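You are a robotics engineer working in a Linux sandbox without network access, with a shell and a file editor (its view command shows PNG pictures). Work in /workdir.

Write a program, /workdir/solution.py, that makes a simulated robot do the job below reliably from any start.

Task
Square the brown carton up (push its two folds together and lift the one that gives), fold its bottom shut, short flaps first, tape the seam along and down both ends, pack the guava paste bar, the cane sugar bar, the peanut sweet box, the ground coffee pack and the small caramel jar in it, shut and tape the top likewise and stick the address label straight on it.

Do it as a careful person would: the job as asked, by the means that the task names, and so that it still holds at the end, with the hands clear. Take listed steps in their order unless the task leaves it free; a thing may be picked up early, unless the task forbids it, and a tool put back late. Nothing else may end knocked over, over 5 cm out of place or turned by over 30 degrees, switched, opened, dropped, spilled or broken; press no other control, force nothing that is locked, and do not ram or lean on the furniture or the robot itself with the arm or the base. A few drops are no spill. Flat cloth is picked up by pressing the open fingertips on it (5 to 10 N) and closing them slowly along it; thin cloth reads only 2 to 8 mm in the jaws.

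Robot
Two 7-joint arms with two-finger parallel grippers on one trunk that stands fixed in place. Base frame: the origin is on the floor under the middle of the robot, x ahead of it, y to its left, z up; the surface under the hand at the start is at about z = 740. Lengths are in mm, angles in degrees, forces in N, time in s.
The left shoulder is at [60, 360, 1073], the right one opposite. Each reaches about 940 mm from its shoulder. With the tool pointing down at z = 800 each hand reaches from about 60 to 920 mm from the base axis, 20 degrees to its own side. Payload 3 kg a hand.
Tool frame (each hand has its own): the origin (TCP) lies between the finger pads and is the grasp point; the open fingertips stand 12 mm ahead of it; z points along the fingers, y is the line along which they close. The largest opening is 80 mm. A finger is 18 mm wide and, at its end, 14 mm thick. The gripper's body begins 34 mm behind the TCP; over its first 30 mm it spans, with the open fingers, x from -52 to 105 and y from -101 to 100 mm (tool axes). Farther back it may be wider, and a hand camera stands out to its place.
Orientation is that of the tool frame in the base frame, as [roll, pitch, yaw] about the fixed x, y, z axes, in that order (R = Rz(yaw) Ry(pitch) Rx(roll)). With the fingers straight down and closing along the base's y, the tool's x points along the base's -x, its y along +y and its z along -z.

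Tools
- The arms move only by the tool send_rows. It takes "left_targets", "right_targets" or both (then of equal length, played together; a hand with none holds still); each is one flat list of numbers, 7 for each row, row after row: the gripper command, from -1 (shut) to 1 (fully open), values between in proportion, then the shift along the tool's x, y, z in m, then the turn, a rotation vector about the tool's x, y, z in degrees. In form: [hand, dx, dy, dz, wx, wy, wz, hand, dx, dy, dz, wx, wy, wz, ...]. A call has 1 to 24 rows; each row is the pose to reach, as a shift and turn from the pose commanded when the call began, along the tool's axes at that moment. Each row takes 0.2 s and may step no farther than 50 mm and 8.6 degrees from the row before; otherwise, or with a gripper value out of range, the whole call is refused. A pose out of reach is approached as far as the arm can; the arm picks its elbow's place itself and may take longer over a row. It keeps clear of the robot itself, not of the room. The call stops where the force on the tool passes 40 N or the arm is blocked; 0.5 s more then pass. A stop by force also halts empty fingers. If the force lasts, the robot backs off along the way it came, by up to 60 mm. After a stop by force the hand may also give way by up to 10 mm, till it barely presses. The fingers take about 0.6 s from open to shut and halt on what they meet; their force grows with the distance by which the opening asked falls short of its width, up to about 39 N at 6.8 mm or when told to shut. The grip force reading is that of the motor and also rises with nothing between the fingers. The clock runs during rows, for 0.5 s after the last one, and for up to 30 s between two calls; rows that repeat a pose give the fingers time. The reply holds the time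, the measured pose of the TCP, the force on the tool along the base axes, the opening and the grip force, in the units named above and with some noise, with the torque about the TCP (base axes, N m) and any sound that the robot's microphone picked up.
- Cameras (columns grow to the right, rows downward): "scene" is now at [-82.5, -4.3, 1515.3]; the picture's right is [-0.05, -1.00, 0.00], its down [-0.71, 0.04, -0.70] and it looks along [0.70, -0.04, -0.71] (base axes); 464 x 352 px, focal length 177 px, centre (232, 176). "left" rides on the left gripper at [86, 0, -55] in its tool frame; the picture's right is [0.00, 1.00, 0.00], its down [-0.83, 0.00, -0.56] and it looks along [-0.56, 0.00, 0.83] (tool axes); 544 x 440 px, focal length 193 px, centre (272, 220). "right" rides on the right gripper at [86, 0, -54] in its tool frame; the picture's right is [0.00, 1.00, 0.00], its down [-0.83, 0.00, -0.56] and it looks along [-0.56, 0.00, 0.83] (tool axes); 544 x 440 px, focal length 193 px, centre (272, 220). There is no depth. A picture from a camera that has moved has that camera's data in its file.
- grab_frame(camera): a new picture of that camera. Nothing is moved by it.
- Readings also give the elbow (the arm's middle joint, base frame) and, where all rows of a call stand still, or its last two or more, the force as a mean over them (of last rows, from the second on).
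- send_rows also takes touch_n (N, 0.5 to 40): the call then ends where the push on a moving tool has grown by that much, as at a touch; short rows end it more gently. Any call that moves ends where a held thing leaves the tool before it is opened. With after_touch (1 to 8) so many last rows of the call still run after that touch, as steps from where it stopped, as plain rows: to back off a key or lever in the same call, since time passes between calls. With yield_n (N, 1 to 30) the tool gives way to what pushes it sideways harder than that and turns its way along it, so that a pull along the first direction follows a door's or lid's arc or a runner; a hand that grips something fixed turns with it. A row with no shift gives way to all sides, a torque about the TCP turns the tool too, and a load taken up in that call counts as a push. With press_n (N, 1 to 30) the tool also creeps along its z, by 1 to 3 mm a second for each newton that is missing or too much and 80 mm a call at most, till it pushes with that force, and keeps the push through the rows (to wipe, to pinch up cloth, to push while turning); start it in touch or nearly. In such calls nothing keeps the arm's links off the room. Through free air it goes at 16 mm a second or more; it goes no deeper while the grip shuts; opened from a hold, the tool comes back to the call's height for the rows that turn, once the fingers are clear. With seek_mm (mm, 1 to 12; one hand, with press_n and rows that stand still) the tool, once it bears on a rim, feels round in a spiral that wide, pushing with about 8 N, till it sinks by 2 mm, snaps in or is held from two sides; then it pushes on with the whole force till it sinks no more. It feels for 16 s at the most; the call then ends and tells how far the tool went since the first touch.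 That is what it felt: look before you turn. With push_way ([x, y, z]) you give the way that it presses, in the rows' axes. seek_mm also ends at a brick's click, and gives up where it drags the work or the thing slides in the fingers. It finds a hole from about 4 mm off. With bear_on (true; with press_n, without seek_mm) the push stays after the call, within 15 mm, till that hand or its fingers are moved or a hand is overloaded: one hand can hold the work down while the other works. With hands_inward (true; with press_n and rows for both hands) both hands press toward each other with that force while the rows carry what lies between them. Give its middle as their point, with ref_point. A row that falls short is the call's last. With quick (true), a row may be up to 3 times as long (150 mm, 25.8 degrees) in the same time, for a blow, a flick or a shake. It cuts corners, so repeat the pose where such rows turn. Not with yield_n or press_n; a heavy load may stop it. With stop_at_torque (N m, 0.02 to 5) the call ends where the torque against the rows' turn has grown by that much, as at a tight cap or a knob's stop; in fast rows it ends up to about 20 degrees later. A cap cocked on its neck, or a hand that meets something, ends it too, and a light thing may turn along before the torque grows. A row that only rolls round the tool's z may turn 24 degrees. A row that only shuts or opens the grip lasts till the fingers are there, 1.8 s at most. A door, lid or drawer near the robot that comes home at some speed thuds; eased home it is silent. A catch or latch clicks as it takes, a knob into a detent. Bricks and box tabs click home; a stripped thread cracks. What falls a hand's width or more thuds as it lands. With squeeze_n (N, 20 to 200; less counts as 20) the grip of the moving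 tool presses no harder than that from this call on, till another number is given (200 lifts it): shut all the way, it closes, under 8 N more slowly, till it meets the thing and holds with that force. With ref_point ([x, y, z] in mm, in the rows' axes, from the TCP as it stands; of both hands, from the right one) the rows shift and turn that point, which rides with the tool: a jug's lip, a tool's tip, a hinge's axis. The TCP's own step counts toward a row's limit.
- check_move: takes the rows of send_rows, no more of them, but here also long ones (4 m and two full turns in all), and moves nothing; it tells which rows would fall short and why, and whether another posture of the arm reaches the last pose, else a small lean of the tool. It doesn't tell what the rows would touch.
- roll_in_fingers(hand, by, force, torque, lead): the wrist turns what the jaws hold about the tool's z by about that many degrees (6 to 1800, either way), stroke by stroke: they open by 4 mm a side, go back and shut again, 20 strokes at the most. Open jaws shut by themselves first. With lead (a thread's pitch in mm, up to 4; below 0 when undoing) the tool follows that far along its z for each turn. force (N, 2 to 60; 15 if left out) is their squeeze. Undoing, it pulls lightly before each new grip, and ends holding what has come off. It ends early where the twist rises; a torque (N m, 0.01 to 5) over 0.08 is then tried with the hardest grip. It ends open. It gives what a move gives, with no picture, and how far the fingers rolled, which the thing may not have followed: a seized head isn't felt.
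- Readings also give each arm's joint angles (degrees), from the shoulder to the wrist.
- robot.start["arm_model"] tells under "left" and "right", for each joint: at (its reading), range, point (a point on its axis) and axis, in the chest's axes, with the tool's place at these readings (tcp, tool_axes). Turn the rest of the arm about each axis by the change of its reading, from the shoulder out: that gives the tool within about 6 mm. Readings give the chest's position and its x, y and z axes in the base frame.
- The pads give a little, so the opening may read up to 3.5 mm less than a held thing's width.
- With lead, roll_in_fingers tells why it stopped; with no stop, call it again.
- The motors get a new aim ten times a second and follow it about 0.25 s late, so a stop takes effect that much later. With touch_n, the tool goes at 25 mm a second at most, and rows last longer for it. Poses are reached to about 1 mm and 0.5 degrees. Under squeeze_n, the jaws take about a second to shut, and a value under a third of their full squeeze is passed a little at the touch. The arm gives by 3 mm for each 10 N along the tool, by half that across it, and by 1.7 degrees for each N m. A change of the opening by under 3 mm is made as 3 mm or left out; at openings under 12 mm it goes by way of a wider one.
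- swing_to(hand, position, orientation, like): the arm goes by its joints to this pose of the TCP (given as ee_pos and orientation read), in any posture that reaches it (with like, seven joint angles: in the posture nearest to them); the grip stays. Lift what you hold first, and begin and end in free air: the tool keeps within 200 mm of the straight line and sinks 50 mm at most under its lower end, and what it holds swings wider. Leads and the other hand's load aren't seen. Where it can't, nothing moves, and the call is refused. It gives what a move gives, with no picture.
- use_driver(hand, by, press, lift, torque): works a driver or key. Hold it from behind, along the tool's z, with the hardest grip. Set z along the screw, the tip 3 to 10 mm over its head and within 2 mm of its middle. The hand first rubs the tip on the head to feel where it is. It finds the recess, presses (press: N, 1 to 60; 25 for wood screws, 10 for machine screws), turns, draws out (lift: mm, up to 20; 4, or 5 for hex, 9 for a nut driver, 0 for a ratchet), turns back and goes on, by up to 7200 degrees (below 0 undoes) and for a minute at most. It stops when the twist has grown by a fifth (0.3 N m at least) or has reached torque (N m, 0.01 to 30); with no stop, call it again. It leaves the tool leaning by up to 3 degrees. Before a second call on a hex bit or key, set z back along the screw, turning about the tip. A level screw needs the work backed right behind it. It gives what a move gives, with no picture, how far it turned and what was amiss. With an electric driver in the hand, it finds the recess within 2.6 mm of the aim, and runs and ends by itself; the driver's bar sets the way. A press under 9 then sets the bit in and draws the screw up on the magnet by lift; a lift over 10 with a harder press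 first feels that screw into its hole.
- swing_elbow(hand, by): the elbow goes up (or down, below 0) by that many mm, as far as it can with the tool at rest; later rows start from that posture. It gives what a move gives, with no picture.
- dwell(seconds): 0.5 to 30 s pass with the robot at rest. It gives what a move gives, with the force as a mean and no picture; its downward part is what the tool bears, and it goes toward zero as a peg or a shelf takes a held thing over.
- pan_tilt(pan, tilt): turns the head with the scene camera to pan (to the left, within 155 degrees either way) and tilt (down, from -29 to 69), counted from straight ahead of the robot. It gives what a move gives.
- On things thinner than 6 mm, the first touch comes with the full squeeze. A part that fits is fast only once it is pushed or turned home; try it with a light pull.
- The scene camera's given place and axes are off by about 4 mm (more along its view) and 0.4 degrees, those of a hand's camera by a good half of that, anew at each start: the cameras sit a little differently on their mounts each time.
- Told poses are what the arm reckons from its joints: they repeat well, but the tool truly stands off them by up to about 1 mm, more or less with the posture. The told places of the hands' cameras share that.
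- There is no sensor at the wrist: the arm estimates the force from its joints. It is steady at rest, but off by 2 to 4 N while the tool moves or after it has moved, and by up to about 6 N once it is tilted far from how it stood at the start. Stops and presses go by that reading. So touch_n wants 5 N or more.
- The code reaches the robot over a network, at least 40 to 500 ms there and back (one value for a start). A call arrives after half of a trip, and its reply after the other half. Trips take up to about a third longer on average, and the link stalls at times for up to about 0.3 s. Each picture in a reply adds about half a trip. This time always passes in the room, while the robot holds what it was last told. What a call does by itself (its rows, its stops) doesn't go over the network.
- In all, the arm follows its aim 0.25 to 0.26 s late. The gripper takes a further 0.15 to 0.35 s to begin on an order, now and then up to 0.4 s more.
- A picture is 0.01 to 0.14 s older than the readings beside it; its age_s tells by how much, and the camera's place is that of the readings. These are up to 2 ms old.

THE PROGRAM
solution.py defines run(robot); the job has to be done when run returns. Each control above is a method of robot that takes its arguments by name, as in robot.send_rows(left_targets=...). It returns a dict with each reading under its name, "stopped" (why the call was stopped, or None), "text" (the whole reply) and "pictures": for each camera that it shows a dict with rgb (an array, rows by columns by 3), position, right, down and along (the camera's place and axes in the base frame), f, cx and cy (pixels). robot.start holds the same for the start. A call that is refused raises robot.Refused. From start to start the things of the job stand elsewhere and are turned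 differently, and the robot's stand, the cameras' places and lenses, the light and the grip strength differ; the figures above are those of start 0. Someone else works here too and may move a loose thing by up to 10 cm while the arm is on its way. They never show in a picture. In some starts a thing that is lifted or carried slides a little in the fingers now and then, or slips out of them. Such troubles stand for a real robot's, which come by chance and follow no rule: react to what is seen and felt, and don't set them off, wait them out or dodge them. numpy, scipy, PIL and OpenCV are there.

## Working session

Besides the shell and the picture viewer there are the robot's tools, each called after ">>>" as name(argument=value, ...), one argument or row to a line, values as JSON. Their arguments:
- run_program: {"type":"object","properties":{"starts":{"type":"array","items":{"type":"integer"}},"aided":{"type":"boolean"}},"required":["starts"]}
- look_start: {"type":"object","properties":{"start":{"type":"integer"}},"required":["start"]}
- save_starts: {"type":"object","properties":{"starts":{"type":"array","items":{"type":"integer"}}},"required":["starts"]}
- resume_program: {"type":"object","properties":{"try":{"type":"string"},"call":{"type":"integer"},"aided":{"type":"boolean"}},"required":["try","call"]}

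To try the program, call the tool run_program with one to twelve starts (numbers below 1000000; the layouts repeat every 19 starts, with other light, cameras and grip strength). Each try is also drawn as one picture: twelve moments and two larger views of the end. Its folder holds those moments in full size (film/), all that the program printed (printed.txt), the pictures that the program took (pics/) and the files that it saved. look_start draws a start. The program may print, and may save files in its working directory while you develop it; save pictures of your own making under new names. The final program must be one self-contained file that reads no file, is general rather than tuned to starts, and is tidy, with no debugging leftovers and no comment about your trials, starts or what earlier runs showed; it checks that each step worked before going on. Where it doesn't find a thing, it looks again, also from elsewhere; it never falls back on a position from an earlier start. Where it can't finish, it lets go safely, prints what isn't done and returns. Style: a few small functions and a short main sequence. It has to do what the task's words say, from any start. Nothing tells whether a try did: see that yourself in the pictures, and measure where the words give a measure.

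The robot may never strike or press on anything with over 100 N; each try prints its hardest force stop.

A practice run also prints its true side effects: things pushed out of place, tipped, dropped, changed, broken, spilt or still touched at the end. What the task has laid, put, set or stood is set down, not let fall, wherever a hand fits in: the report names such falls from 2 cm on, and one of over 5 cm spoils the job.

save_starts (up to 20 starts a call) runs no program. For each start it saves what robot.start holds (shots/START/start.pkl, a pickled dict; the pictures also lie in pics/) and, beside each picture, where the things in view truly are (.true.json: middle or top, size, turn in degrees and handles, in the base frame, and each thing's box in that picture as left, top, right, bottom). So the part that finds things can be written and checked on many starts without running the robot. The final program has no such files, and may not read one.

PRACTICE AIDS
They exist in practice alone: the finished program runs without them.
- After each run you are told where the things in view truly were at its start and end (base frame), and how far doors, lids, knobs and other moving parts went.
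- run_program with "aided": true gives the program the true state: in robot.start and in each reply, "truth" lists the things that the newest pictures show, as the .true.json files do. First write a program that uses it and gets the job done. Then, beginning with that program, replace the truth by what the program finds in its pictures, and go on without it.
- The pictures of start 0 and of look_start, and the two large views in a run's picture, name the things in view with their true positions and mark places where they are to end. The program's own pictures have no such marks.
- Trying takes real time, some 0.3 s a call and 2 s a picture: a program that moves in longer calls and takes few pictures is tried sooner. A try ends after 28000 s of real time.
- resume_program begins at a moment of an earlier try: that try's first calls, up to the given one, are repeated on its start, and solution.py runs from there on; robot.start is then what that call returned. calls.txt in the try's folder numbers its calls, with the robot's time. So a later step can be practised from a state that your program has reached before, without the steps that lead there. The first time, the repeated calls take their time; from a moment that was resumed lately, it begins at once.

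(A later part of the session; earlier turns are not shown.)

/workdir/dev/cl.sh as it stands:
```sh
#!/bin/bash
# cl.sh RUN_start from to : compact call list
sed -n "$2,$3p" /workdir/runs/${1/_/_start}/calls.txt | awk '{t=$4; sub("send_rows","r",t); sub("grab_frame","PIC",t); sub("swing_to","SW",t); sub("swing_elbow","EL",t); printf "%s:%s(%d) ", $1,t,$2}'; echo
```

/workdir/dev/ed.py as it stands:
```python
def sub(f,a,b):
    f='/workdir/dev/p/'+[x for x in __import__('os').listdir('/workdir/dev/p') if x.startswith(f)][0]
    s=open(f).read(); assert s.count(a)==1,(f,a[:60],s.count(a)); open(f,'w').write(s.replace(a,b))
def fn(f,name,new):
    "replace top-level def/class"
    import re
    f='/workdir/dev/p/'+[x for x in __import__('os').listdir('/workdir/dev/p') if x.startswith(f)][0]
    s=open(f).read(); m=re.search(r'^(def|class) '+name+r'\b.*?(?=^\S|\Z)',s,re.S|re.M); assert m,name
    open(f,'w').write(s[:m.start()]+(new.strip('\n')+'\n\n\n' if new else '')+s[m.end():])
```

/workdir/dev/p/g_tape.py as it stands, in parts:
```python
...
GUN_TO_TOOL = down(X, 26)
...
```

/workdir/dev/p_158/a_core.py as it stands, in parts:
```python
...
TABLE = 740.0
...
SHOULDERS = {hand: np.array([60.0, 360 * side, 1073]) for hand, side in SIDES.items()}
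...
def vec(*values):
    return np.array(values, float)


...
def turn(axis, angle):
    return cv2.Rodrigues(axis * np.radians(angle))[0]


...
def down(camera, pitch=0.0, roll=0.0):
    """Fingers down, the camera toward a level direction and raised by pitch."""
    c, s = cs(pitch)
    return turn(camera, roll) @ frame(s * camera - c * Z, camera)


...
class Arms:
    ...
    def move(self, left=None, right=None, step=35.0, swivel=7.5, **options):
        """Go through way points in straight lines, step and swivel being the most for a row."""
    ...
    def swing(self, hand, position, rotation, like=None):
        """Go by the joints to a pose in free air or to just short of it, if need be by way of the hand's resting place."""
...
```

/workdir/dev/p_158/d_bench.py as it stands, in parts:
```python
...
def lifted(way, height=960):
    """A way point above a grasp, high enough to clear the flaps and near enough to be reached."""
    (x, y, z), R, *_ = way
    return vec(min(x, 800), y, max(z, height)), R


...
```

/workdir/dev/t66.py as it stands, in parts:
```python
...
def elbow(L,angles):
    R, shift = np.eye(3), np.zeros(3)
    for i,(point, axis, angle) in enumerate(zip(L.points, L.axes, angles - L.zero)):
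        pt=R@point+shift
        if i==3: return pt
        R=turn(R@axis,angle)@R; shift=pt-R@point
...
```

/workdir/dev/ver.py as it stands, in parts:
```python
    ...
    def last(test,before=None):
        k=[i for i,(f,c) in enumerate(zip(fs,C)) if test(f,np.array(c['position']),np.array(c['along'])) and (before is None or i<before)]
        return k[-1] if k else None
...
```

```bash
cd /workdir/dev; python3 t66.py; cat dbg.py; ./cl.sh 159_173 95 160; ./cl.sh 159_174 90 140
```

```text
2 flat [ 41.  62. -58.  73.  37.  93. -36.] [ 333. -216. 1181.]
   top [ 14.  46. -13.  75.   2.  85. -18.] [ 339. -309. 1235.]
   end [-18.  56.  22.  72.  74.  59. -59.] [ 359. -423. 1188.]
    1130 [-39.  72.  61.  75.  32.  41. -46.] [ 348. -503. 1131.]
    1070 [-45.  87.  77.  76.   1.  37. -31.] [ 339. -529. 1071.]
   old [-38.  70.  58.  75.  36.  42. -48.] [ 349. -497. 1138.]
3 flat [ 32.  61. -46.  63.  27.  93. -33.] [ 349. -247. 1175.]
   top [  7.  51.  -1.  64.  -8.  89. -17.] [ 357. -327. 1205.]
   end [-22.  67.  37.  59.  53.  58. -50.] [ 373. -431. 1135.]
    1130 [-24.  69.  41.  59.  48.  56. -49.] [ 372. -439. 1130.]
    1070 [-36.  86.  74.  62.   5.  47. -33.] [ 363. -482. 1071.]
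   old [-30.  74.  55.  60.  33.  51. -44.] [ 369. -459. 1112.]
0 flat [  5.  55.   4.  58. -11.  92. -17.] [ 364. -327. 1187.]
   top [  8.  55.  -1.  58.  -8.  91. -18.] [ 363. -320. 1188.]
   end [-18.  71.  37.  52.  50.  60. -47.] [ 379. -414. 1114.]
    1130 [-19.  71.  38.  52.  49.  60. -47.] [ 379. -416. 1113.]
    1070 [-30.  85.  70.  54.  10.  52. -34.] [ 373. -452. 1071.]
   old [-25.  77.  54.  53.  31.  55. -42.] [ 377. -435. 1097.]
4 flat [ 13.  61.  -1.  47.  -6.  97. -15.] [ 369. -292. 1152.]
   top [ 13.  61.  -2.  47.  -6.  97. -15.] [ 369. -291. 1153.]
   end [-12.  74.  37.  47.  50.  57. -45.] [ 385. -375. 1099.]
    1130 [-12.  74.  39.  47.  48.  57. -44.] [ 385. -377. 1098.]
    1070 [-21.  85.  66.  49.  15.  50. -35.] [ 384. -403. 1070.]
   old [-17.  79.  54.  48.  31.  53. -40.] [ 385. -392. 1085.]
7 flat [ 12.  57.   3.  54.  -7.  95. -10.] [ 363. -292. 1175.]
   top [ 14.  57.  -0.  54.  -5.  94. -11.] [ 361. -287. 1176.]
   end [-14.  68.  39.  58.  54.  49. -49.] [ 380. -388. 1130.]
    1130 [-15.  69.  40.  58.  53.  49. -49.] [ 380. -388. 1129.]
    1070 [-27.  86.  73.  61.   7.  40. -32.] [ 378. -433. 1071.]
   old [-22.  76.  56.  60.  33.  43. -43.] [ 380. -413. 1108.]


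# ================================================================ dev only
import time, traceback, pickle, json
np.set_printoptions(precision=0, suppress=True, linewidth=200)
_log = open('log.txt', 'w'); _truth = {}; _n = [0]
def log(*a): print(*a, file=_log, flush=True)
def _i(v): return '[' + ' '.join('%d' % round(x) for x in v) + ']'
def _note(r):
    for t in r.get('truth', []): _truth[t['name']] = t
def _angles():
    o = []
    for n, t in sorted(_truth.items()):
        if 'now' in t and 'back wall' not in n and 'right wall' not in n and abs(t['now']) > .6: o.append(''.join(w[0] for w in n.split()[2:]) + '=%d' % round(t['now']))
    return ' '.join(o)
_call = Arms.call
def call(self, tool, hands, **a):
    who = [f.name for f in traceback.extract_stack()[:-1] if f.name not in ('go','_run_code','_run_module_as_main','run_path','_run_module_code','call','play','move','shift','<genexpr>','run','<module>','wrapped','attempt')][-2:]
    try: return _call(self, tool, hands, **a)
    finally:
        l = self.last; _note(l)
        extra = [x[:170] for x in l['text'].split('\n') if any(w in x for w in ('stopped in', 'out of reach', 'leant', 'heard'))]
        log(f"  {_n[0]} t{l['t']:.0f} {'>'.join(who)}", *[f"{h[0]}{_i(l[h+'_ee_pos'])} F{_i(l[h+'_force'])} w{l[h+'_width']:.1f}" + (f" q{_i(l[h+'_joint angles'])}" if tool != 'send_rows' or "bring_gun_round" in who else "") for h in hands or ['right']], *extra)
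        if TRACE and any(w in TRACE for w in who):
            _note(self.robot.grab_frame(camera='scene')); t=_truth.get('brown carton inside'); w=_truth.get('brown carton back wall'); c=self.carton; loc=lambda p: _i(turn(Z,-c.yaw)@(vec(*p)-c.at(0,0,0))); log('      TR', loc(t['top']), loc(w['centre']), t['yaw'], 'tilt', t.get('tilt'), _angles())
Arms.call = call
_views = []
def view(self, hand):
    r = self.robot.grab_frame(camera=hand); _note(r); v = View(r['pictures'][hand]); v.n = _n[0]; v.hand = hand; return v
Bench.view = view
_fit = fit
def fit(views, colour, thing, *more, **strides):
    t0 = time.time(); out, share = _fit(views, colour, thing, *more, **strides); ims = []
    for v in views:
        im = np.ascontiguousarray(v.picture['rgb'][..., ::-1]).copy()
        m = outline(im.shape[:2], [v.project(corners(b)) for b in out.blocks()])
        cv2.drawContours(im, cv2.findContours(m, cv2.RETR_LIST, cv2.CHAIN_APPROX_NONE)[0], -1, (0, 255, 0), 1); ims.append(im[:330])
    if colour == 'card': pickle.dump(([{k: x for k, x in v.picture.items()} for v in views], thing.__dict__, out.__dict__, {k: t for k, t in _truth.items() if 'carton' in k}), open(f'fit{views[0].n:03d}.pkl', 'wb'))
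    if colour == "card": cv2.imwrite(f'fit{views[0].n:03d}_{colour[:5]}.jpg', np.hstack(ims))
    if colour == "card" and "near" not in strides and out.stance != "lying": return out, share
    if colour == 'card':
        msg = f"{out.stance} {out.x:.0f} {out.y:.0f} {out.yaw:.1f} c{out.corner:.0f} flaps {_i((out.near, out.far, out.left, out.right))}"
        t = _truth.get('brown carton inside'); w = _truth.get('brown carton back wall')
        if t: msg += f" | true in {_i(t['top'])} yaw {t['yaw']} bw {_i(w['centre']) if w else ''} {_angles()}"
    else:
        msg = f"{out.x:.0f} {out.y:.0f} {out.yaw:.0f}"
        t = next((t for n, t in _truth.items() if colour in n and 'goal' not in n), None)
        if t:
            c = t['handles'][0] if colour == GUN else t['centre']; per = 360 if colour == GUN else 180
            dy = (out.yaw - t['yaw'] - 90 * (colour == LABEL) + per / 2) % per - per / 2
            msg += f" | err {out.x - c[0]:.1f} {out.y - c[1]:.1f} {dy * (colour != JAR):.1f} tilt {t['tilt']}"
    log(f"FIT {views[0].n} {colour[:8]} {share:.2f} {msg}")
    return out, share
Bench.fit = None
_begun = set()
_plain = [(t, s) for t, s in STEPS]
def _wrap(i, title, step):
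    def wrapped(bench):
        log(f"STEP {i} {title} n={_n[0]} t={bench.last['t']:.0f}")
        pickle.dump((_n[0], {k: (t.x, t.y, t.yaw) for k, t in bench.things.items()}, bench.carton and bench.carton.__dict__, bench.gun_place and (bench.gun_place.x, bench.gun_place.y, bench.gun_place.yaw)), open(f'state{i}.pkl' if i not in _begun else f'state{i}_{_n[0]}.pkl', 'wb')); _begun.add(i)
        try: return step(bench)
        except Exception as e:
            log('FAIL', i, title, type(e).__name__, str(e)[:200], '@', '>'.join(f.name for f in traceback.extract_tb(e.__traceback__)[1:]))
            for c in ('scene', 'left', 'right'): _note(bench.robot.grab_frame(camera=c))
            log('   ', _angles()); raise
    return wrapped
STEPS = [(t, _wrap(i, t, s)) for i, (t, s) in enumerate(_plain)][FIRST:LAST]
_init = Bench.__init__
def init(self, robot):
    class Counted:
        start, Refused = {**MODEL, **robot.start}, robot.Refused
        def __getattr__(_, name):
            def f(**a):
                _n[0] += 1; return getattr(robot, name)(**a)
            return f
    _init(self, Counted())
    if STATE:
        _n[0], things, carton, gun = STATE
        self.things = {k: Thing(*v, FORMS[k][0]) for k, v in things.items()}
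        self.carton = carton and Carton(**carton); self.gun_place = gun and Thing(*gun, FORMS[GUN][0])
Bench.__init__ = init
_run = run
def run(robot):
    try: _run(robot)
    except (Failed, robot.Refused) as e: print('ended:', str(e)[:100])
def _tell(cls, name):
    f = getattr(cls, name)
    def g(self, *a):
        v = f(self, *a); log(f'FELT {name} {v:.1f}'); return v
    setattr(cls, name, g)
_tell(Roller, 'feel_wall'); _tell(Roller, 'feel_top')
_taped = taped
def taped(*a):
    v = _taped(*a); log(f'FELT taped {v:.2f}'); return v
_print = print
def print(*a, **k):
    if k: _print(*a, **k)
    elif str(a[0]).startswith('Not done'): _print(str(a[0])[:50])
    else: log('PRINT', *a)
_approach = Bench.approach
def approach(self, hand, name, grasp, like=None):
    way = _approach(self, hand, name, grasp, like); log(f'FELT room {name[:6]} {room([way], self.around(name)):.0f}'); return way
Bench.approach = approach
95:SW(185) 96:SW(188) 97:PIC(188) 98:PIC(188) 99:SW(191) 100:r(193) 101:SW(195) 102:r(196) 103:r(202) 104:r(202) 105:r(204) 106:r(207) 107:r(209) 108:SW(212) 109:SW(213) 110:PIC(213) 111:PIC(213) 112:SW(217) 113:SW(219) 114:r(221) 115:r(223) 116:r(225) 117:r(230) 118:r(232) 119:r(235) 120:r(236) 121:r(238) 122:r(243) 123:r(245) 124:r(247) 125:dwell(258) 126:r(261) 127:SW(262) 128:SW(265) 129:PIC(265) 130:PIC(265) 131:SW(270) 132:PIC(270) 133:SW(277) 134:r(278) 135:PIC(278) 136:r(279) 137:r(281) 138:r(283) 139:r(285) 140:r(287) 141:r(289) 142:SW(292) 143:SW(297) 144:r(298) 145:PIC(298) 146:r(300) 147:r(302) 148:r(304) 149:r(306) 150:r(307) 151:r(313) 152:r(316) 153:EL(318) 154:r(321) 155:r(323) 156:r(325) 157:r(326) 158:r(329) 159:r(331) 160:r(335) 
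90:SW(193) 91:SW(195) 92:PIC(195) 93:PIC(195) 94:SW(198) 95:SW(200) 96:r(202) 97:r(204) 98:r(206) 99:r(211) 100:r(213) 101:r(216) 102:r(217) 103:r(220) 104:r(224) 105:r(227) 106:r(229) 107:dwell(240) 108:r(243) 109:SW(245) 110:SW(248) 111:PIC(248) 112:PIC(248) 113:SW(253) 114:PIC(253) 115:SW(260) 116:r(262) 117:PIC(262) 118:r(263) 119:r(266) 120:r(268) 121:r(270) 122:r(272) 123:r(273) 124:SW(277) 125:SW(282) 126:r(284) 127:PIC(284) 128:r(286) 129:r(288) 130:r(290) 131:r(293) 132:r(294) 133:r(300) 134:r(303) 135:EL(305) 136:r(308) 137:r(310) 138:r(313) 139:r(314) 140:r(316) 
```

```bash
cd /workdir/dev; ./ver.py 159 0 6; cat ver.py
```

```text
#!/usr/bin/env python3
"ver.py RUN [first last] -> /tmp/v.png: per start bottom ends, contents, top ends, label"
import sys,glob,json,cv2,numpy as np
rows=[]; ds=sorted(glob.glob(f'/workdir/runs/{sys.argv[1]}_start*'))
if len(sys.argv)>2: ds=ds[int(sys.argv[2]):int(sys.argv[3])]
for d in ds:
    fs=sorted((f for f in glob.glob(d+'/pics/*.png') if 'scene' not in f),key=lambda f:int(f.split('/')[-1].split('_')[0]))
    C=[json.load(open(f[:-4]+'.json')) for f in fs]
    def last(test,before=None):
        k=[i for i,(f,c) in enumerate(zip(fs,C)) if test(f,np.array(c['position']),np.array(c['along'])) and (before is None or i<before)]
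        return k[-1] if k else None
    def end(h,z): return last(lambda f,p,a: h in f and abs(p[2]-z)<9 and abs(a[0])>.25 and abs(a[1])>.25 and a[0]*a[1]<0 and (a[0]>0)==(h=='left') and abs(p[1])<260)
    b=[end('left',1074),end('right',1074)]; t=[end('left',990),end('right',990)]
    hov=last(lambda f,p,a:'left' in f and p[2]<1005 and p[1]>90,t[0])
    lab=last(lambda f,p,a:'right' in f and 1015<p[2]<1060 and abs(p[1])<200)
    ims=[]
    for k,crop in zip(b+[None if hov is None else hov+1]+t+[lab],((40,300,110,430),)*2+((60,290,130,413),)+((40,300,110,430),)*2+((20,280,110,430),)):
        im=np.zeros((220,270,3),np.uint8) if k is None or k>=len(fs) else cv2.resize(cv2.imread(fs[k])[crop[0]:crop[1],crop[2]:crop[3]],(270,220),interpolation=cv2.INTER_AREA)
        ims.append(im)
    r=np.hstack(ims); cv2.putText(r,d.split('start')[1],(4,18),0,.6,(255,255,255),2); rows.append(r)
cv2.imwrite('/tmp/v.png',np.vstack(rows))
```

View /tmp/v.png

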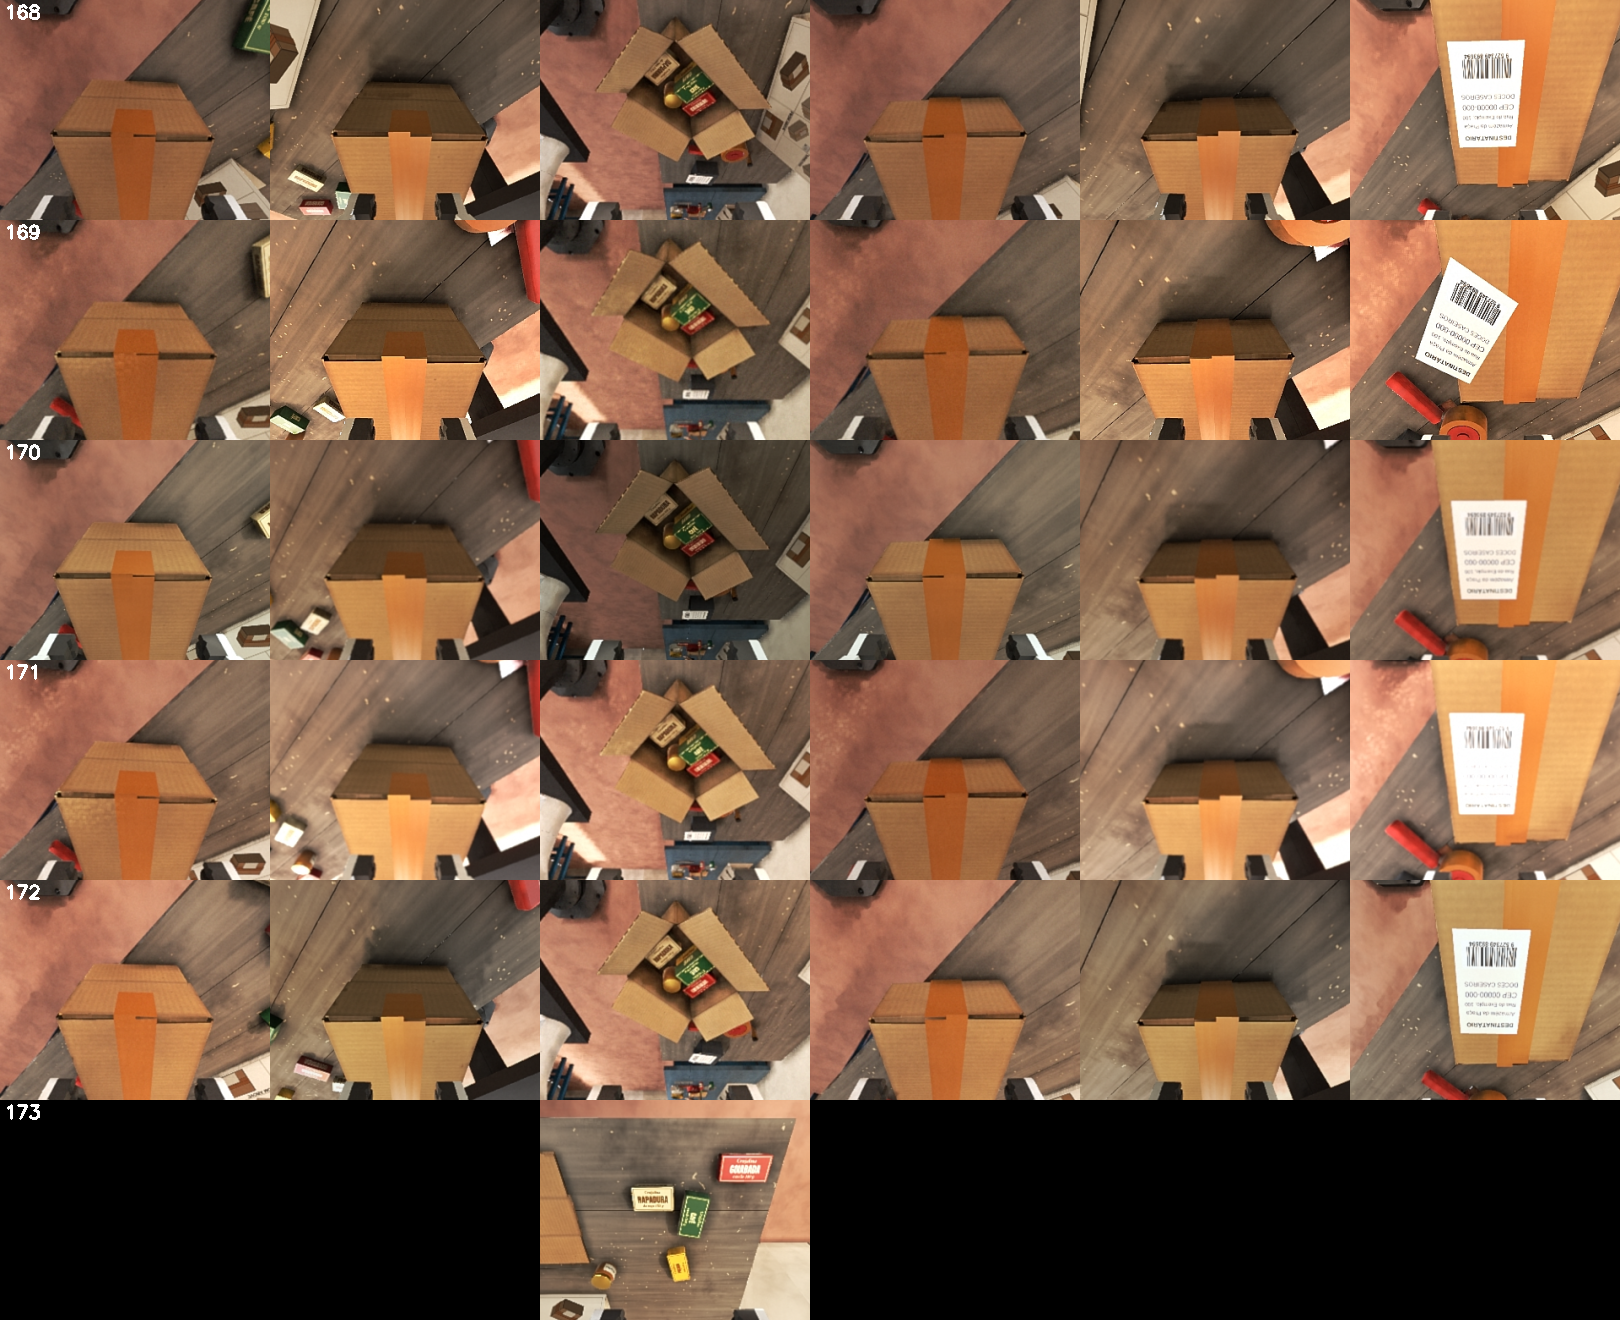

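```bash
cd /workdir/dev; cat > /tmp/e.py <<'E'
from ed import sub
sub('g_','''    bench.move(right=[(beside,), *((beside, turn(Z, yaw) @ GUN_TO_TOOL) for yaw in (-80, carton.yaw - 115)),
                      (vec(*p[:2], TABLE + 210), R)])
    bench.elbow("right", bench.last["right_elbow"][2] - 45)
''','''    bench.move(right=[(beside,), *((beside, turn(Z, yaw) @ GUN_TO_TOOL) for yaw in (-80, carton.yaw - 115))])
    bench.elbow("right", 1400)  # from its highest place, it goes down on the outer side
    bench.move(right=(vec(*p[:2], TABLE + 210), R))
    bench.elbow("right", (bench.last["right_elbow"][2] + SHOULDERS["right"][2]) / 2)
''')
E
PYTHONPATH=. python3 /tmp/e.py; cat bld.py; ./bld.py dev 8
```

```text
#!/usr/bin/env python3
# bld.py            -> final program;  bld.py dev [last] [run first]  -> with logging, steps first..last
import os,sys,glob,pickle,py_compile
src=''.join(open(f).read().rstrip('\n')+'\n\n\n' for f in sorted(glob.glob('/workdir/dev/p/*.py'))).rstrip('\n')+'\n'
a=sys.argv[1:]
if a:
    last=int(a[1]) if len(a)>1 else 99; first=0; state=None
    if len(a)>2:
        first=int(a[3].split("_")[0]); d=(glob.glob('/workdir/runs/'+a[2].replace('_start','_').replace('_','_start')) if '_' in a[2] else glob.glob(f'/workdir/runs/{a[2]}_*'))[0]; state=pickle.load(open(f"{d}/state{a[3]}.pkl","rb")); print('resume',d.split('/')[-1],'call',state[0])
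    S=pickle.load(open('/workdir/shots/0/start.pkl','rb')); M={k:S[k] for k in ('arm_model','chest position')}
    src+=f'\nTRACE={os.environ.get("TRACE","").split()!r}\nMODEL={M!r}\nFIRST,LAST,STATE={first},{last+1},{state!r}\n'+open('/workdir/dev/dbg.py').read()
open('/workdir/solution.py','w').write(src); py_compile.compile('/workdir/solution.py',doraise=True); print('built',src.count('\n'),'lines')
built 1756 lines
```

```bash
cd /workdir/dev; cat /workdir/runs/159_start176/printed.txt | cut -c1-220 | head -40; ./cl.sh 159_176 245 325; ls /workdir/runs/159_start176/ /workdir/runs/159_start176/pics | grep -v json | tr '\n' ' '; cat mp.py
```

```text
Trouble at 'pack the guava paste bar': it slipped out of the fingers
Trouble at 'pack the cane sugar bar': something is in the way of the fingers
Trouble at 'pack the cane sugar bar': it slipped out of the fingers
Trouble at 'pack the cane sugar bar': a pose was out of reach
Trouble at 'pack the cane sugar bar': the arm finds no way there
Trouble at 'pack the cane sugar bar': the arm finds no way there
Trouble at 'pack the cane sugar bar': the arm finds no way there
Trouble at 'pack the cane sugar bar': a pose was out of reach
Trouble at 'pack the cane sugar bar': a pose was out of reach
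Not done: pack the cane sugar bar; pack the peanut sweet box; pack the ground coffee pack; pack the small caramel jar; fold the short top flaps; fold the long top flaps; tape the top; lay the label on it; press the label
245:PIC(504) 246:PIC(504) 247:SW(507) 248:PIC(507) 249:SW(510) 250:r(511) 251:PIC(511) 252:r(513) 253:r(515) 254:r(517) 255:r(518) 256:r(520) 257:SW(524) 258:r(525) 259:r(527) 260:r(528) 261:r(530) 262:SW(533) 263:r(535) 264:r(537) 265:r(539) 266:r(540) 267:SW(543) 268:SW(545) 269:SW(548) 270:PIC(548) 271:PIC(549) 272:SW(551) 273:SW(552) 274:PIC(552) 275:PIC(552) 276:SW(555) 277:PIC(555) 278:SW(558) 279:r(560) 280:PIC(560) 281:r(561) 282:r(563) 283:r(565) 284:r(567) 285:r(568) 286:SW(573) 287:r(576) 288:r(578) 289:r(581) 290:r(583) 291:r(585) 292:SW(587) 293:SW(588) 294:PIC(588) 295:PIC(588) 296:SW(592) 297:PIC(592) 298:SW(597) 299:r(598) 300:PIC(599) 301:r(600) 302:r(602) 303:r(604) 304:r(606) 305:r(607) 306:r(608) 307:SW(611) 308:r(613) 309:r(615) 310:r(618) 311:r(621) 312:SW(626) 313:SW(629) 314:SW(632) 315:PIC(632) 316:PIC(632) 317:SW(635) 318:SW(635) 319:PIC(635) 320:PIC(636) 321:SW(639) 322:PIC(639) 323:SW(644) 324:r(645) 325:PIC(645) 
/workdir/runs/159_start176/: calls.txt film film.png pics printed.txt solution.py  /workdir/runs/159_start176/pics: 000_left.png 000_right.png 000_scene.png 003_left.png 004_right.png 005_right.png 006_left.png 009_left.png 012_left.png 016_left.png 031_left.png 032_left.png 036_left.png 052_left.png 053_left.png 054_right.png 063_left.png 064_right.png 095_left.png 096_right.png 112_left.png 113_right.png 123_left.png 124_right.png 138_left.png 139_right.png 160_left.png 161_right.png 163_right.png 168_right.png 220_left.png 221_right.png 222_left.png 223_right.png 225_left.png 227_right.png 252_left.png 253_right.png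 264_left.png 265_right.png 273_left.png 274_right.png 282_left.png 283_right.png 286_left.png 287_right.png 289_left.png 292_left.png 313_left.png 314_right.png 317_left.png 318_right.png 320_left.png 323_left.png 338_left.png 339_right.png 341_left.png 344_left.png 360_left.png 361_right.png 365_left.png 366_right.png 368_left.png 371_left.png 392_left.png 393_right.png 396_left.png 397_right.png 399_left.png 400_left.png 404_left.png 407_left.png 410_left.png 427_left.png 428_right.png 431_left.png 432_right.png 434_left.png 435_left.png 438_left.png 441_left.png 462_left.png 463_right.png 466_left.png 467_right.png 469_left.png 470_left.png 473_left.png 477_left.png 480_left.png 483_left.png 503_left.png 504_right.png 507_left.png 508_right.png 510_left.png 511_left.png 515_left.png 518_left.png 521_left.png 524_left.png 527_left.png 548_left.png 549_right.png 552_left.png 553_right.png 555_left.png 558_left.png 561_left.png 578_left.png 579_right.png 582_left.png 583_right.png 585_left.png 586_left.png 589_left.png 592_left.png 597_left.png #!/usr/bin/env python3
"mp.py RUN_start picnumbers... -> /tmp/a.png"
import sys,glob,cv2,numpy as np
d='/workdir/runs/'+sys.argv[1].replace('_','_start')
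ims=[]
for n in sys.argv[2:]:
    f=[f for f in glob.glob(f'{d}/pics/{int(n):03d}_*.png')][0]; im=cv2.resize(cv2.imread(f),(544,440))[:350].copy(); cv2.putText(im,n,(4,18),0,.6,(255,255,0),2); ims.append(im)
while len(ims)%3 and len(ims)>3: ims.append(ims[0]*0)
cv2.imwrite('/tmp/a.png',np.vstack([np.hstack(ims[i:i+3]) for i in range(0,len(ims),3)]))
```

```bash
cd /workdir/dev; ./mp.py 159_176 289 292 320 323 341 344 368 371 399; sed -n '325,345p' /workdir/runs/159_start176/calls.txt | cut -c1-150
```

```text
325 645.9 s grab_frame
326 647.9 s send_rows
327 650.1 s send_rows
328 652.0 s send_rows
329 653.5 s send_rows
330 655.3 s send_rows
331 658.7 s swing_to
332 659.9 s send_rows
333 661.5 s send_rows
334 663.4 s send_rows
335 664.4 s send_rows
336 666.0 s send_rows
337 669.8 s swing_to
338 671.8 s send_rows
339 673.8 s send_rows
340 675.5 s send_rows
341 677.9 s send_rows
342 681.0 s swing_to
343 683.8 s swing_to
344 686.8 s swing_to
345 686.9 s grab_frame
```

View /tmp/a.png

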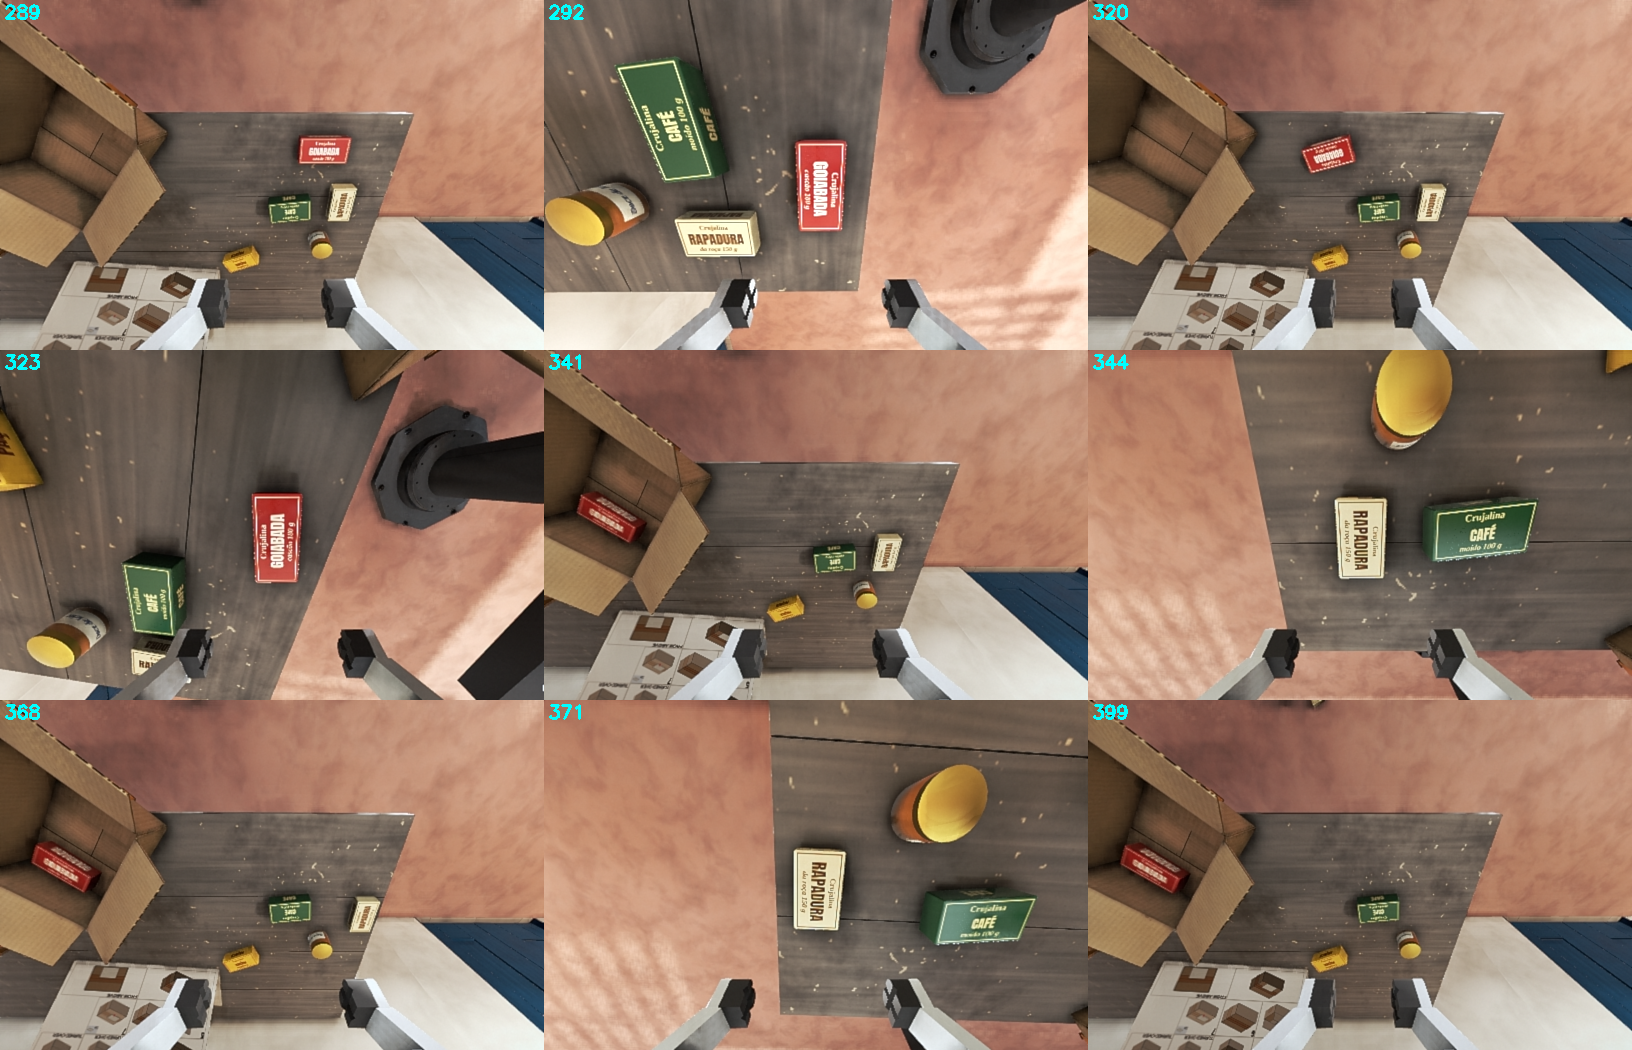

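```bash
cd /workdir/dev; cat > /tmp/e.py <<'E'
from ed import sub
sub('i_','''    bench.move(left=lifted(bench.aim["left"]))
    bench.swing("left", vec(640, carton.y + 280, 1000), down(Y, style.pitch))
''','''    high, beside = lifted(bench.aim["left"])[0], vec(640, carton.y + 280, 1000)
    bench.move(left=(0.7 * high + 0.3 * beside,))  # away from the table's edges
    bench.swing("left", beside, down(Y, style.pitch))
''')
E
PYTHONPATH=. python3 /tmp/e.py; cat lab.py; cat p/b_shapes.py p/c_see.py; diff p_148/j_label.py p/j_label.py
```

```text
#!/usr/bin/env python3
"lab.py call 'carton args' [notrace]: label step with a watching left camera"
import sys,glob,pickle,py_compile
src=''.join(open(f).read().rstrip('\n')+'\n\n\n' for f in sorted(glob.glob('/workdir/dev/p/*.py')))
S=pickle.load(open('/workdir/shots/0/start.pkl','rb')); M={k:S[k] for k in ('arm_model','chest position')}
x,y,yaw=eval(sys.argv[2])
state=(int(sys.argv[1]),{},dict(x=x,y=y,yaw=yaw,stance='upright',corner=90,near=90,far=90,left=90,right=90),None)
src+=f'\nTRACE=[]\nMODEL={M!r}\nFIRST,LAST,STATE=20,21,{state!r}\n'+open('/workdir/dev/dbg.py').read()
src+='''
_move=Arms.move; _shots=[]
def move(self,left=None,right=None,**o):
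    if WATCH[0] and isinstance(right,list) and len(right)>8:
        for k in range(0,len(right),3): move(self,right=right[k:k+3],**o)
        return
    if WATCH[0] and isinstance(right,list) and len(right)==2:
        for k in range(2): move(self,right=right[k],**o)
        return
    r=_move(self,left,right,**o)
    if WATCH[0]:
        f=self.robot.grab_frame(camera='left'); _note(f); v=View(f['pictures']['left']); c=self.carton
        px=v.project(c.at(10,BESIDE_SEAM,45)).astype(int); im=v.picture['rgb'][...,::-1][max(px[1]-70,0):px[1]+60,px[0]-100:px[0]+100]
        im=cv2.resize(im[::-1,::-1],(400,260),interpolation=cv2.INTER_CUBIC); cv2.putText(im,str(_n[0]),(4,18),0,.6,(255,255,0),2); _shots.append(im)
        t=_truth.get('address label'); log('   LABEL',_i(turn(Z,-c.yaw)@(vec(*t['centre'])-c.at(0,0,0))),t['yaw']+90-c.yaw,t['tilt'],'tcp',_i(turn(Z,-c.yaw)@(self.pose('right')[0]-c.at(0,0,0))))
        s=_shots+[_shots[0]*0]*(-len(_shots)%4); cv2.imwrite('watch.png',np.vstack([np.hstack(s[i:i+4]) for i in range(0,len(s),4)]))
    return r
Arms.move=move; WATCH=[False]
def run(robot):
    bench=Bench(robot); aside=take_label(bench); log('aside',aside); c=bench.carton
    bench.swing('left',c.at(0,130,60),down(c.w,-35))
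    WATCH[0]=True
    lay_label(bench,aside); WATCH[0]=False
    log('on top',label_on_top(bench) is not None)
'''
open('/workdir/solution.py','w').write(src); py_compile.compile('/workdir/solution.py',doraise=True)
# ---------------------------------------------------------------- shapes

Block = namedtuple("Block", "middle half axes")
CORNERS = np.array(list(product((-1, 1), repeat=3)), float)


def block(middle, size, axes=np.eye(3)):
    return Block(vec(*middle), vec(*size) / 2, axes)


def drum(middle, diameter, height):
    return [block(middle, (diameter, 0.27 * diameter, height), turn(Z, a)) for a in range(0, 180, 30)]


def placed(blocks, origin, axes):
    return [Block(origin + axes @ b.middle, b.half, axes @ b.axes) for b in blocks]


def corners(b):
    return b.middle + (CORNERS * b.half) @ b.axes.T


def skin(b, spacing=12):
    """Points spread over a block's faces."""
    grid = np.array(list(product(*(steps(-h, h, spacing) for h in b.half))))
    return b.middle + grid[np.isclose(abs(grid), b.half).any(1)] @ b.axes.T


def gap(points, blocks):
    """The least distance from points to blocks, below 0 where they enter one."""
    beyond = [abs((points - b.middle) @ b.axes) - b.half for b in blocks]
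    return min(((np.linalg.norm(np.maximum(d, 0), axis=1) + np.minimum(d.max(1), 0)).min() for d in beyond),
               default=np.inf)


HAND = np.vstack([skin(b) for b in (
    block((0, 0, -72), (56, 200, 76)), block((-37, 0, -63), (30, 30, 43)),
    block((88, 0, -63), (33, 20, 43)), *drum((0, 0, -220), 96, 220)[::2])])
TABLE_TOP = block((870, 0, TABLE - 50), (700, 1600, 100))
FINGER = skin(block((0, 0, -11), (18, 14, 46)), 8)


def room(way, blocks):
    """How far a hand keeps from blocks at these way points."""
    return min((gap(np.vstack([HAND, FINGER + (opening / 2 + 7) * Y, FINGER - (opening / 2 + 7) * Y]) @ R.T + p, blocks)
                for p, R, opening in way), default=np.inf)


def nearest_first(wanted, low, high, step=5):
    return sorted(steps(low, high, step), key=lambda value: abs(value - wanted))


Form = namedtuple("Form", "coloured solid", defaults=[()])


@dataclass(frozen=True)
class Thing:
    """A rigid thing on the table. Its form is given about a point of the table's top."""
    x: float
    y: float
    yaw: float
    form: Form

    def at(self, along, across, height):
        return vec(self.x, self.y, TABLE) + turn(Z, self.yaw) @ (along, across, height)

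    def blocks(self):
        """The parts that show its colour."""
        return placed(self.form.coloured, self.at(0, 0, 0), turn(Z, self.yaw))

    def body(self):
        return placed(self.form.solid, self.at(0, 0, 0), turn(Z, self.yaw))

    def distance(self, other):
        return np.hypot(self.x - other.x, self.y - other.y)


END, SIDE, WALL, FLAP, CARD = 122.0, 86.5, 101.0, 85.0, 4.0
RIMS = {"lying": TABLE, "bottom up": TABLE + FLAP + WALL + 1, "upright": TABLE + WALL + 2}


@dataclass(frozen=True)
class Carton:
    """The carton. Standing, u runs along its seam and w to the left of that; lying, u runs through it.

    corner is the angle between its walls. near and far (short), left and right (long) are the
    angles of the upper flaps: 0 straight up, 90 shut, below 0 spread outward.
    """
    x: float
    y: float
    yaw: float
    stance: str
    corner: float = 90.0
    near: float = 0.0
    far: float = 0.0
    left: float = 0.0
    right: float = 0.0

    @property
    def u(self):
        return heading(self.yaw)

    @property
    def w(self):
        return heading(self.yaw + 90)

    @property
    def across(self):
        """From the middle to the left wall's middle."""
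        return SIDE * heading(self.yaw + self.corner)

    def at(self, u, w, z):
        """A point by its place from the middle of the rim (lying: of the table under the carton)."""
        return vec(self.x, self.y, RIMS[self.stance] + z) + u * self.u + w * self.w

    def blocks(self):
        across = heading(self.corner)
        depth = WALL + (0 if self.stance == "upright" else FLAP)
        parts = [block((0, 0, 2 - depth), (2 * END, 2 * SIDE, CARD))] if self.stance == "upright" else []
        for foot, along, half, sunk, angle in (
                (-END * X, across, SIDE, CARD, self.near), (END * X, -across, SIDE, CARD, self.far),
                (SIDE * across, X, END, 0, self.left), (-SIDE * across, -X, END, 0, self.right)):
            wall = frame(Z, along)
            flap = turn(along, angle) @ wall
            parts += [block(foot - depth / 2 * Z, (2 * half, CARD, depth), wall),
                      block(foot - sunk * Z + FLAP / 2 * flap[:, 2], (2 * half - 6, CARD, FLAP), flap)]
        if self.stance == "lying":
            return placed(parts, self.at(-WALL / 2, 0, 4 + SIDE * across[1]), frame(-self.u, -self.w))
        return placed(parts, self.at(0, 0, 0), turn(Z, self.yaw))


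def bar(length, width, height):
    return [block((0, 0, height / 2), (length, width, height))]


GUN, LABEL = "tape gun", "address label"
COFFEE, PEANUT, GUAVA = "ground coffee pack", "peanut sweet box", "guava paste bar"
CANE, JAR = "cane sugar bar", "small caramel jar"
GOODS = {COFFEE: (95, 52, 38), PEANUT: (90, 45, 34), GUAVA: (95, 48, 32), CANE: (85, 50, 28), JAR: (52, 52, 60)}
HANDLE = block((4, 0, 29), (124, 22, 28))
PAPER = block((0, 0, 75), (114, 76, 0.4))
GUN_BODY = [HANDLE, *drum((129.5, 29.5, 29), 108, 58), block((155, -15, 29), (180, 54, 58))]
GUN_ON_PLATE = Form([HANDLE, *drum((129.5, 29.5, 56), 76, 4)], GUN_BODY)
GUN_UPSET = Form([block((-3, 0, 25), (106, 20, 24)), block((130, -52, 52), (46, 16, 4))],
                 placed(GUN_BODY, 58 * Z, turn(X, 180)))
GUN_ON_EDGE = Form(*(placed(part, vec(0, 28, 8), turn(Y, -6) @ turn(X, 78)) for part in GUN_ON_PLATE))
FORMS = {**{name: [Form(bar(*GOODS[name]), bar(*GOODS[name]))] for name in (COFFEE, PEANUT, GUAVA)},
         CANE: [Form([block((0, 0, 26), (85, 50, 4))], bar(*GOODS[CANE]))],
         JAR: [Form(drum((0, 0, 56), 50, 8), drum((0, 0, 30), 52, 60))],
         GUN: [GUN_ON_PLATE, GUN_UPSET, GUN_ON_EDGE],
         LABEL: [Form([PAPER], [PAPER, block((26, 0, 37.5), (118, 120, 75))])]}
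# ---------------------------------------------------------------- seeing

def above(value, level, width):
    return np.clip((value - level) / width, -1, 1)


def both(*tests):
    return np.min(tests, axis=0)


def surround(image):
    """The median over a wide patch about each pixel."""
    return cv2.medianBlur(np.uint8(np.clip(40 * image + 20.5, 0, 255)), 151) / 40 - 0.5


def is_yellow(red, yellow, light):
    """Gloss and overexposure make it paler and greener."""
    return both(above(yellow - red, 0.3, 0.12), above(red + 0.3 * (yellow + light), -0.12, 0.06),
                above(yellow + 0.3 * light, 0.27, 0.1))


COLOURS = {
    "card": lambda red, yellow, light: both(above(yellow - 0.22 * red, 0.08, 0.03), above(red, -0.06, 0.05)),
    GUN: lambda red, yellow, light: both(above(red, 0.55, 0.15), above(-yellow, -0.3, 0.1)),
    LABEL: lambda red, yellow, light: both(above(light, 0.3, 0.2), above(-yellow, -0.1, 0.05)),
    GUAVA: lambda red, yellow, light: both(above(red - 0.6 * surround(red), 0.3, 0.15), above(-yellow, -0.25, 0.1)),
    CANE: lambda red, yellow, light: both(above(light, 0.28, 0.15), above(red - yellow, -0.34, 0.08), above(-red, -0.2, 0.08)),
    COFFEE: lambda red, yellow, light: both(above(-red, 0.16, 0.08), above(yellow, -0.02, 0.05), above(-light, -0.3, 0.1)),
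    PEANUT: is_yellow,
    JAR: is_yellow,
}


class View:
    """A hand camera's picture as redness, yellowness and lightness, counted from those of the table."""

    def __init__(self, picture):
        self.picture = picture
        rgb = cv2.GaussianBlur(np.float32(picture["rgb"]), (0, 0), 0.6)
        r, g, b = np.log(rgb[:int(picture["cy"] + 0.25 * picture["f"])] + 4).transpose(2, 0, 1)
        self.tints = np.dstack([r - g, g - b, (r + g + b) / 3])
        for far, side in ((880, 540), (1220, 720)):
            table = self.sample(self.tints, plane(TABLE, 10, far, side), np.nan).reshape(-1, 3)
            table = table[np.isfinite(table[:, 0])]
            if len(table) > 400:
                break
        dull = table[:, 0] + table[:, 1]
        self.tints[..., :2] -= np.median(table[dull <= np.percentile(dull, 40), :2], axis=0)
        self.tints[..., 2] -= surround(self.tints[..., 2])

    def project(self, points):
        """Columns and rows, whole numbers being the pixels' middles."""
        p = self.picture
        right, low, depth = ((points - p["position"]) @ vec(*p[axis]) for axis in ("right", "down", "along"))
        scale = p["f"] / np.maximum(depth, 1)
        return np.stack([p["cx"] - 0.5 + right * scale, p["cy"] - 0.5 + low * scale], -1)

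    def shows(self, colour, blocks):
        """Whether each of them has some of the colour, and none is cut off by the picture's lower edge."""
        found = self.evidence(colour)
        return all(self.project(corners(b))[:, 1].max() < len(found) and self.sample(found, skin(b, 8)[None]).max() > 0
                   for b in blocks)

    def covered(self, colour, thing):
        """How many more pixels within a thing's outline have the colour than have not."""
        found = self.evidence(colour)
        return np.sum(found * outline(found.shape, [self.project(corners(b)) for b in thing.blocks()]))

    def sample(self, image, points, outside=0.0):
        return cv2.remap(image, np.float32(self.project(points)), None, cv2.INTER_LINEAR, borderValue=(outside,) * 3)

    def evidence(self, colour):
        """From -1 to 1 for each pixel: how well it has that colour, print and creases aside."""
        found = np.float32(COLOURS[colour](*self.tints.transpose(2, 0, 1)))
        found = cv2.morphologyEx(found, cv2.MORPH_CLOSE, np.ones((3, 3) if colour == "card" else (7, 7)))
        inside = binary_erosion(binary_fill_holes(found > 0))
        return np.where(inside, np.float32(1), found)


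def plane(height, spacing, far, side=720):
    """A grid over the table from its near edge on, at a height."""
    x, y = np.meshgrid(np.arange(520, far, spacing), np.arange(-side, side, spacing), indexing="ij")
    return np.dstack([x, y, np.full(x.shape, height)])


def outline(shape, polygons):
    mask = np.zeros(shape, np.uint8)
    for points in polygons:
        cv2.fillConvexPoly(mask, cv2.convexHull(np.int32(np.clip(points, -1e4, 1e4) * 16)), 1, shift=4)
    return mask


Cover = namedtuple("Cover", "score area thing")


def fit(views, colour, *guesses, **strides):
    """Adjust the named fields of a thing until its outline covers its colour in all views.

    Of several guesses the first counts, unless a later one comes out clearly better.
    Gives the thing and the share of its outline that has the colour.
    """
    maps = [cv2.resize(view.evidence(colour), None, fx=2, fy=2) for view in views]

    def cover(thing):
        points = np.array([corners(b) for b in thing.blocks()])
        masks = [outline(image.shape, 2 * view.project(points) + 0.5) for view, image in zip(views, maps)]
        areas = [cv2.countNonZero(mask) for mask in masks]
        return Cover(sum(cv2.mean(image, mask)[0] * area for image, mask, area in zip(maps, masks, areas)),
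                     sum(areas), thing)

    def climb(thing, scales):
        best = cover(thing)
        for scale in scales:
            for _ in range(12):
                before = best
                for (name, stride), sign in product(strides.items(), (scale, -scale)):
                    moved = replace(best.thing, **{name: getattr(best.thing, name) + sign * stride})
                    best = max(best, cover(moved), key=lambda result: result.score)
                if best is before:
                    break
        return best

    rough = [climb(guess, (1, 1 / 2, 1 / 4)) for guess in guesses]
    best = max(rough, key=lambda result: result.score + 0.015 * result.area * (result is rough[0]))
    best = climb(best.thing, (1 / 8, 1 / 16, 1 / 32))
    return best.thing, (1 + best.score / max(best.area, 1)) / 2


def search(view, colour, form, yaws, hidden=(), far=970.0, spacing=4):
    """Slide a form over the table at these yaws: where it fits its colour best, and how well."""
    shape = form.coloured
    grid = plane(TABLE + max(corners(b)[:, 2].max() for b in shape), spacing, far)
    found = np.maximum(view.evidence(colour), 0)
    found[outline(found.shape, [view.project(corners(b)) for b in hidden]) > 0] = 0
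    found = view.sample(found, grid)
    reach = int(max(np.linalg.norm(corners(b)[:, :2], axis=1).max() for b in shape) / spacing) + 5
    best = (-np.inf, None)
    for yaw in yaws:
        inner = outline((2 * reach + 1,) * 2, [corners(b)[:, 1::-1] / spacing + reach
                                               for b in placed(shape, np.zeros(3), turn(Z, yaw))])
        ring = cv2.dilate(inner, np.ones((7, 7))) - inner
        score = cv2.filter2D(found, -1, inner / inner.sum() - 1.3 * ring / ring.sum(), borderType=cv2.BORDER_CONSTANT)
        if score.max() > best[0]:
            best = (score.max(), Thing(*grid.reshape(-1, 3)[score.argmax(), :2], yaw, form))
    return best[1], best[0]


def left_edge(view):
    """How far to the left the table's own colour goes."""
    strip = plane(TABLE, 8, 900)
    tints = np.median(view.sample(view.tints, strip, 1.0), axis=0)
    other = (abs(tints) @ (1, 1, 0.4) > 0.22) & (strip[0, :, 1] > 400)
    return strip[0, other, 1].min(initial=720)
33c33
<     The jaws then open wide, which takes the finger that it sticks to down to the carton and peels it off.
---
>     The hand then comes upright and holds it down with its free finger while the finger that it sticks to opens.
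36d35
<     R = along_label(carton.u, 55, aside)
38,39c37,39
<     def held(u, z):
<         return carton.at(u, BESIDE_SEAM, z), R
---
>     def held(u, z, slope=55, opening=0):
>         R = along_label(carton.u, slope, aside)
>         return carton.at(u, BESIDE_SEAM, z) + opening / 2 * R[:, 1], R, opening
42c42
<     bench.swing("right", *held(4, 200), [-5, 17, 38, 120, -100, 22, -120])
---
>     bench.swing("right", *held(4, 200)[:2], [-5, 17, 38, 120, -100, 22, -120])
45,47c45,49
<     bench.move(right=[(*held(0.37 * opening - 39, 43), opening) for opening in range(14, 71, 4)])
<     bench.move(right=[held(-48, 43), held(-70, 55)], step=2.5)
<     bench.move(right=held(-123, 148), step=10)
---
>     bench.move(right=[held(*place) for place in np.linspace((-39, 43, 55, 14), (-33, 24, 94, 56), 13)])
>     bench.press("right", 8, -Z, rows=7)
>     p, R, _ = bench.aim["right"]
>     bench.move(right=[(p - back * carton.u, R, 56 + 2 * back) for back in (2, 4, 6, 8, 10, 12, 12, 12)])
>     bench.move(right=held(-80, 140, 85, 80), step=10)
```

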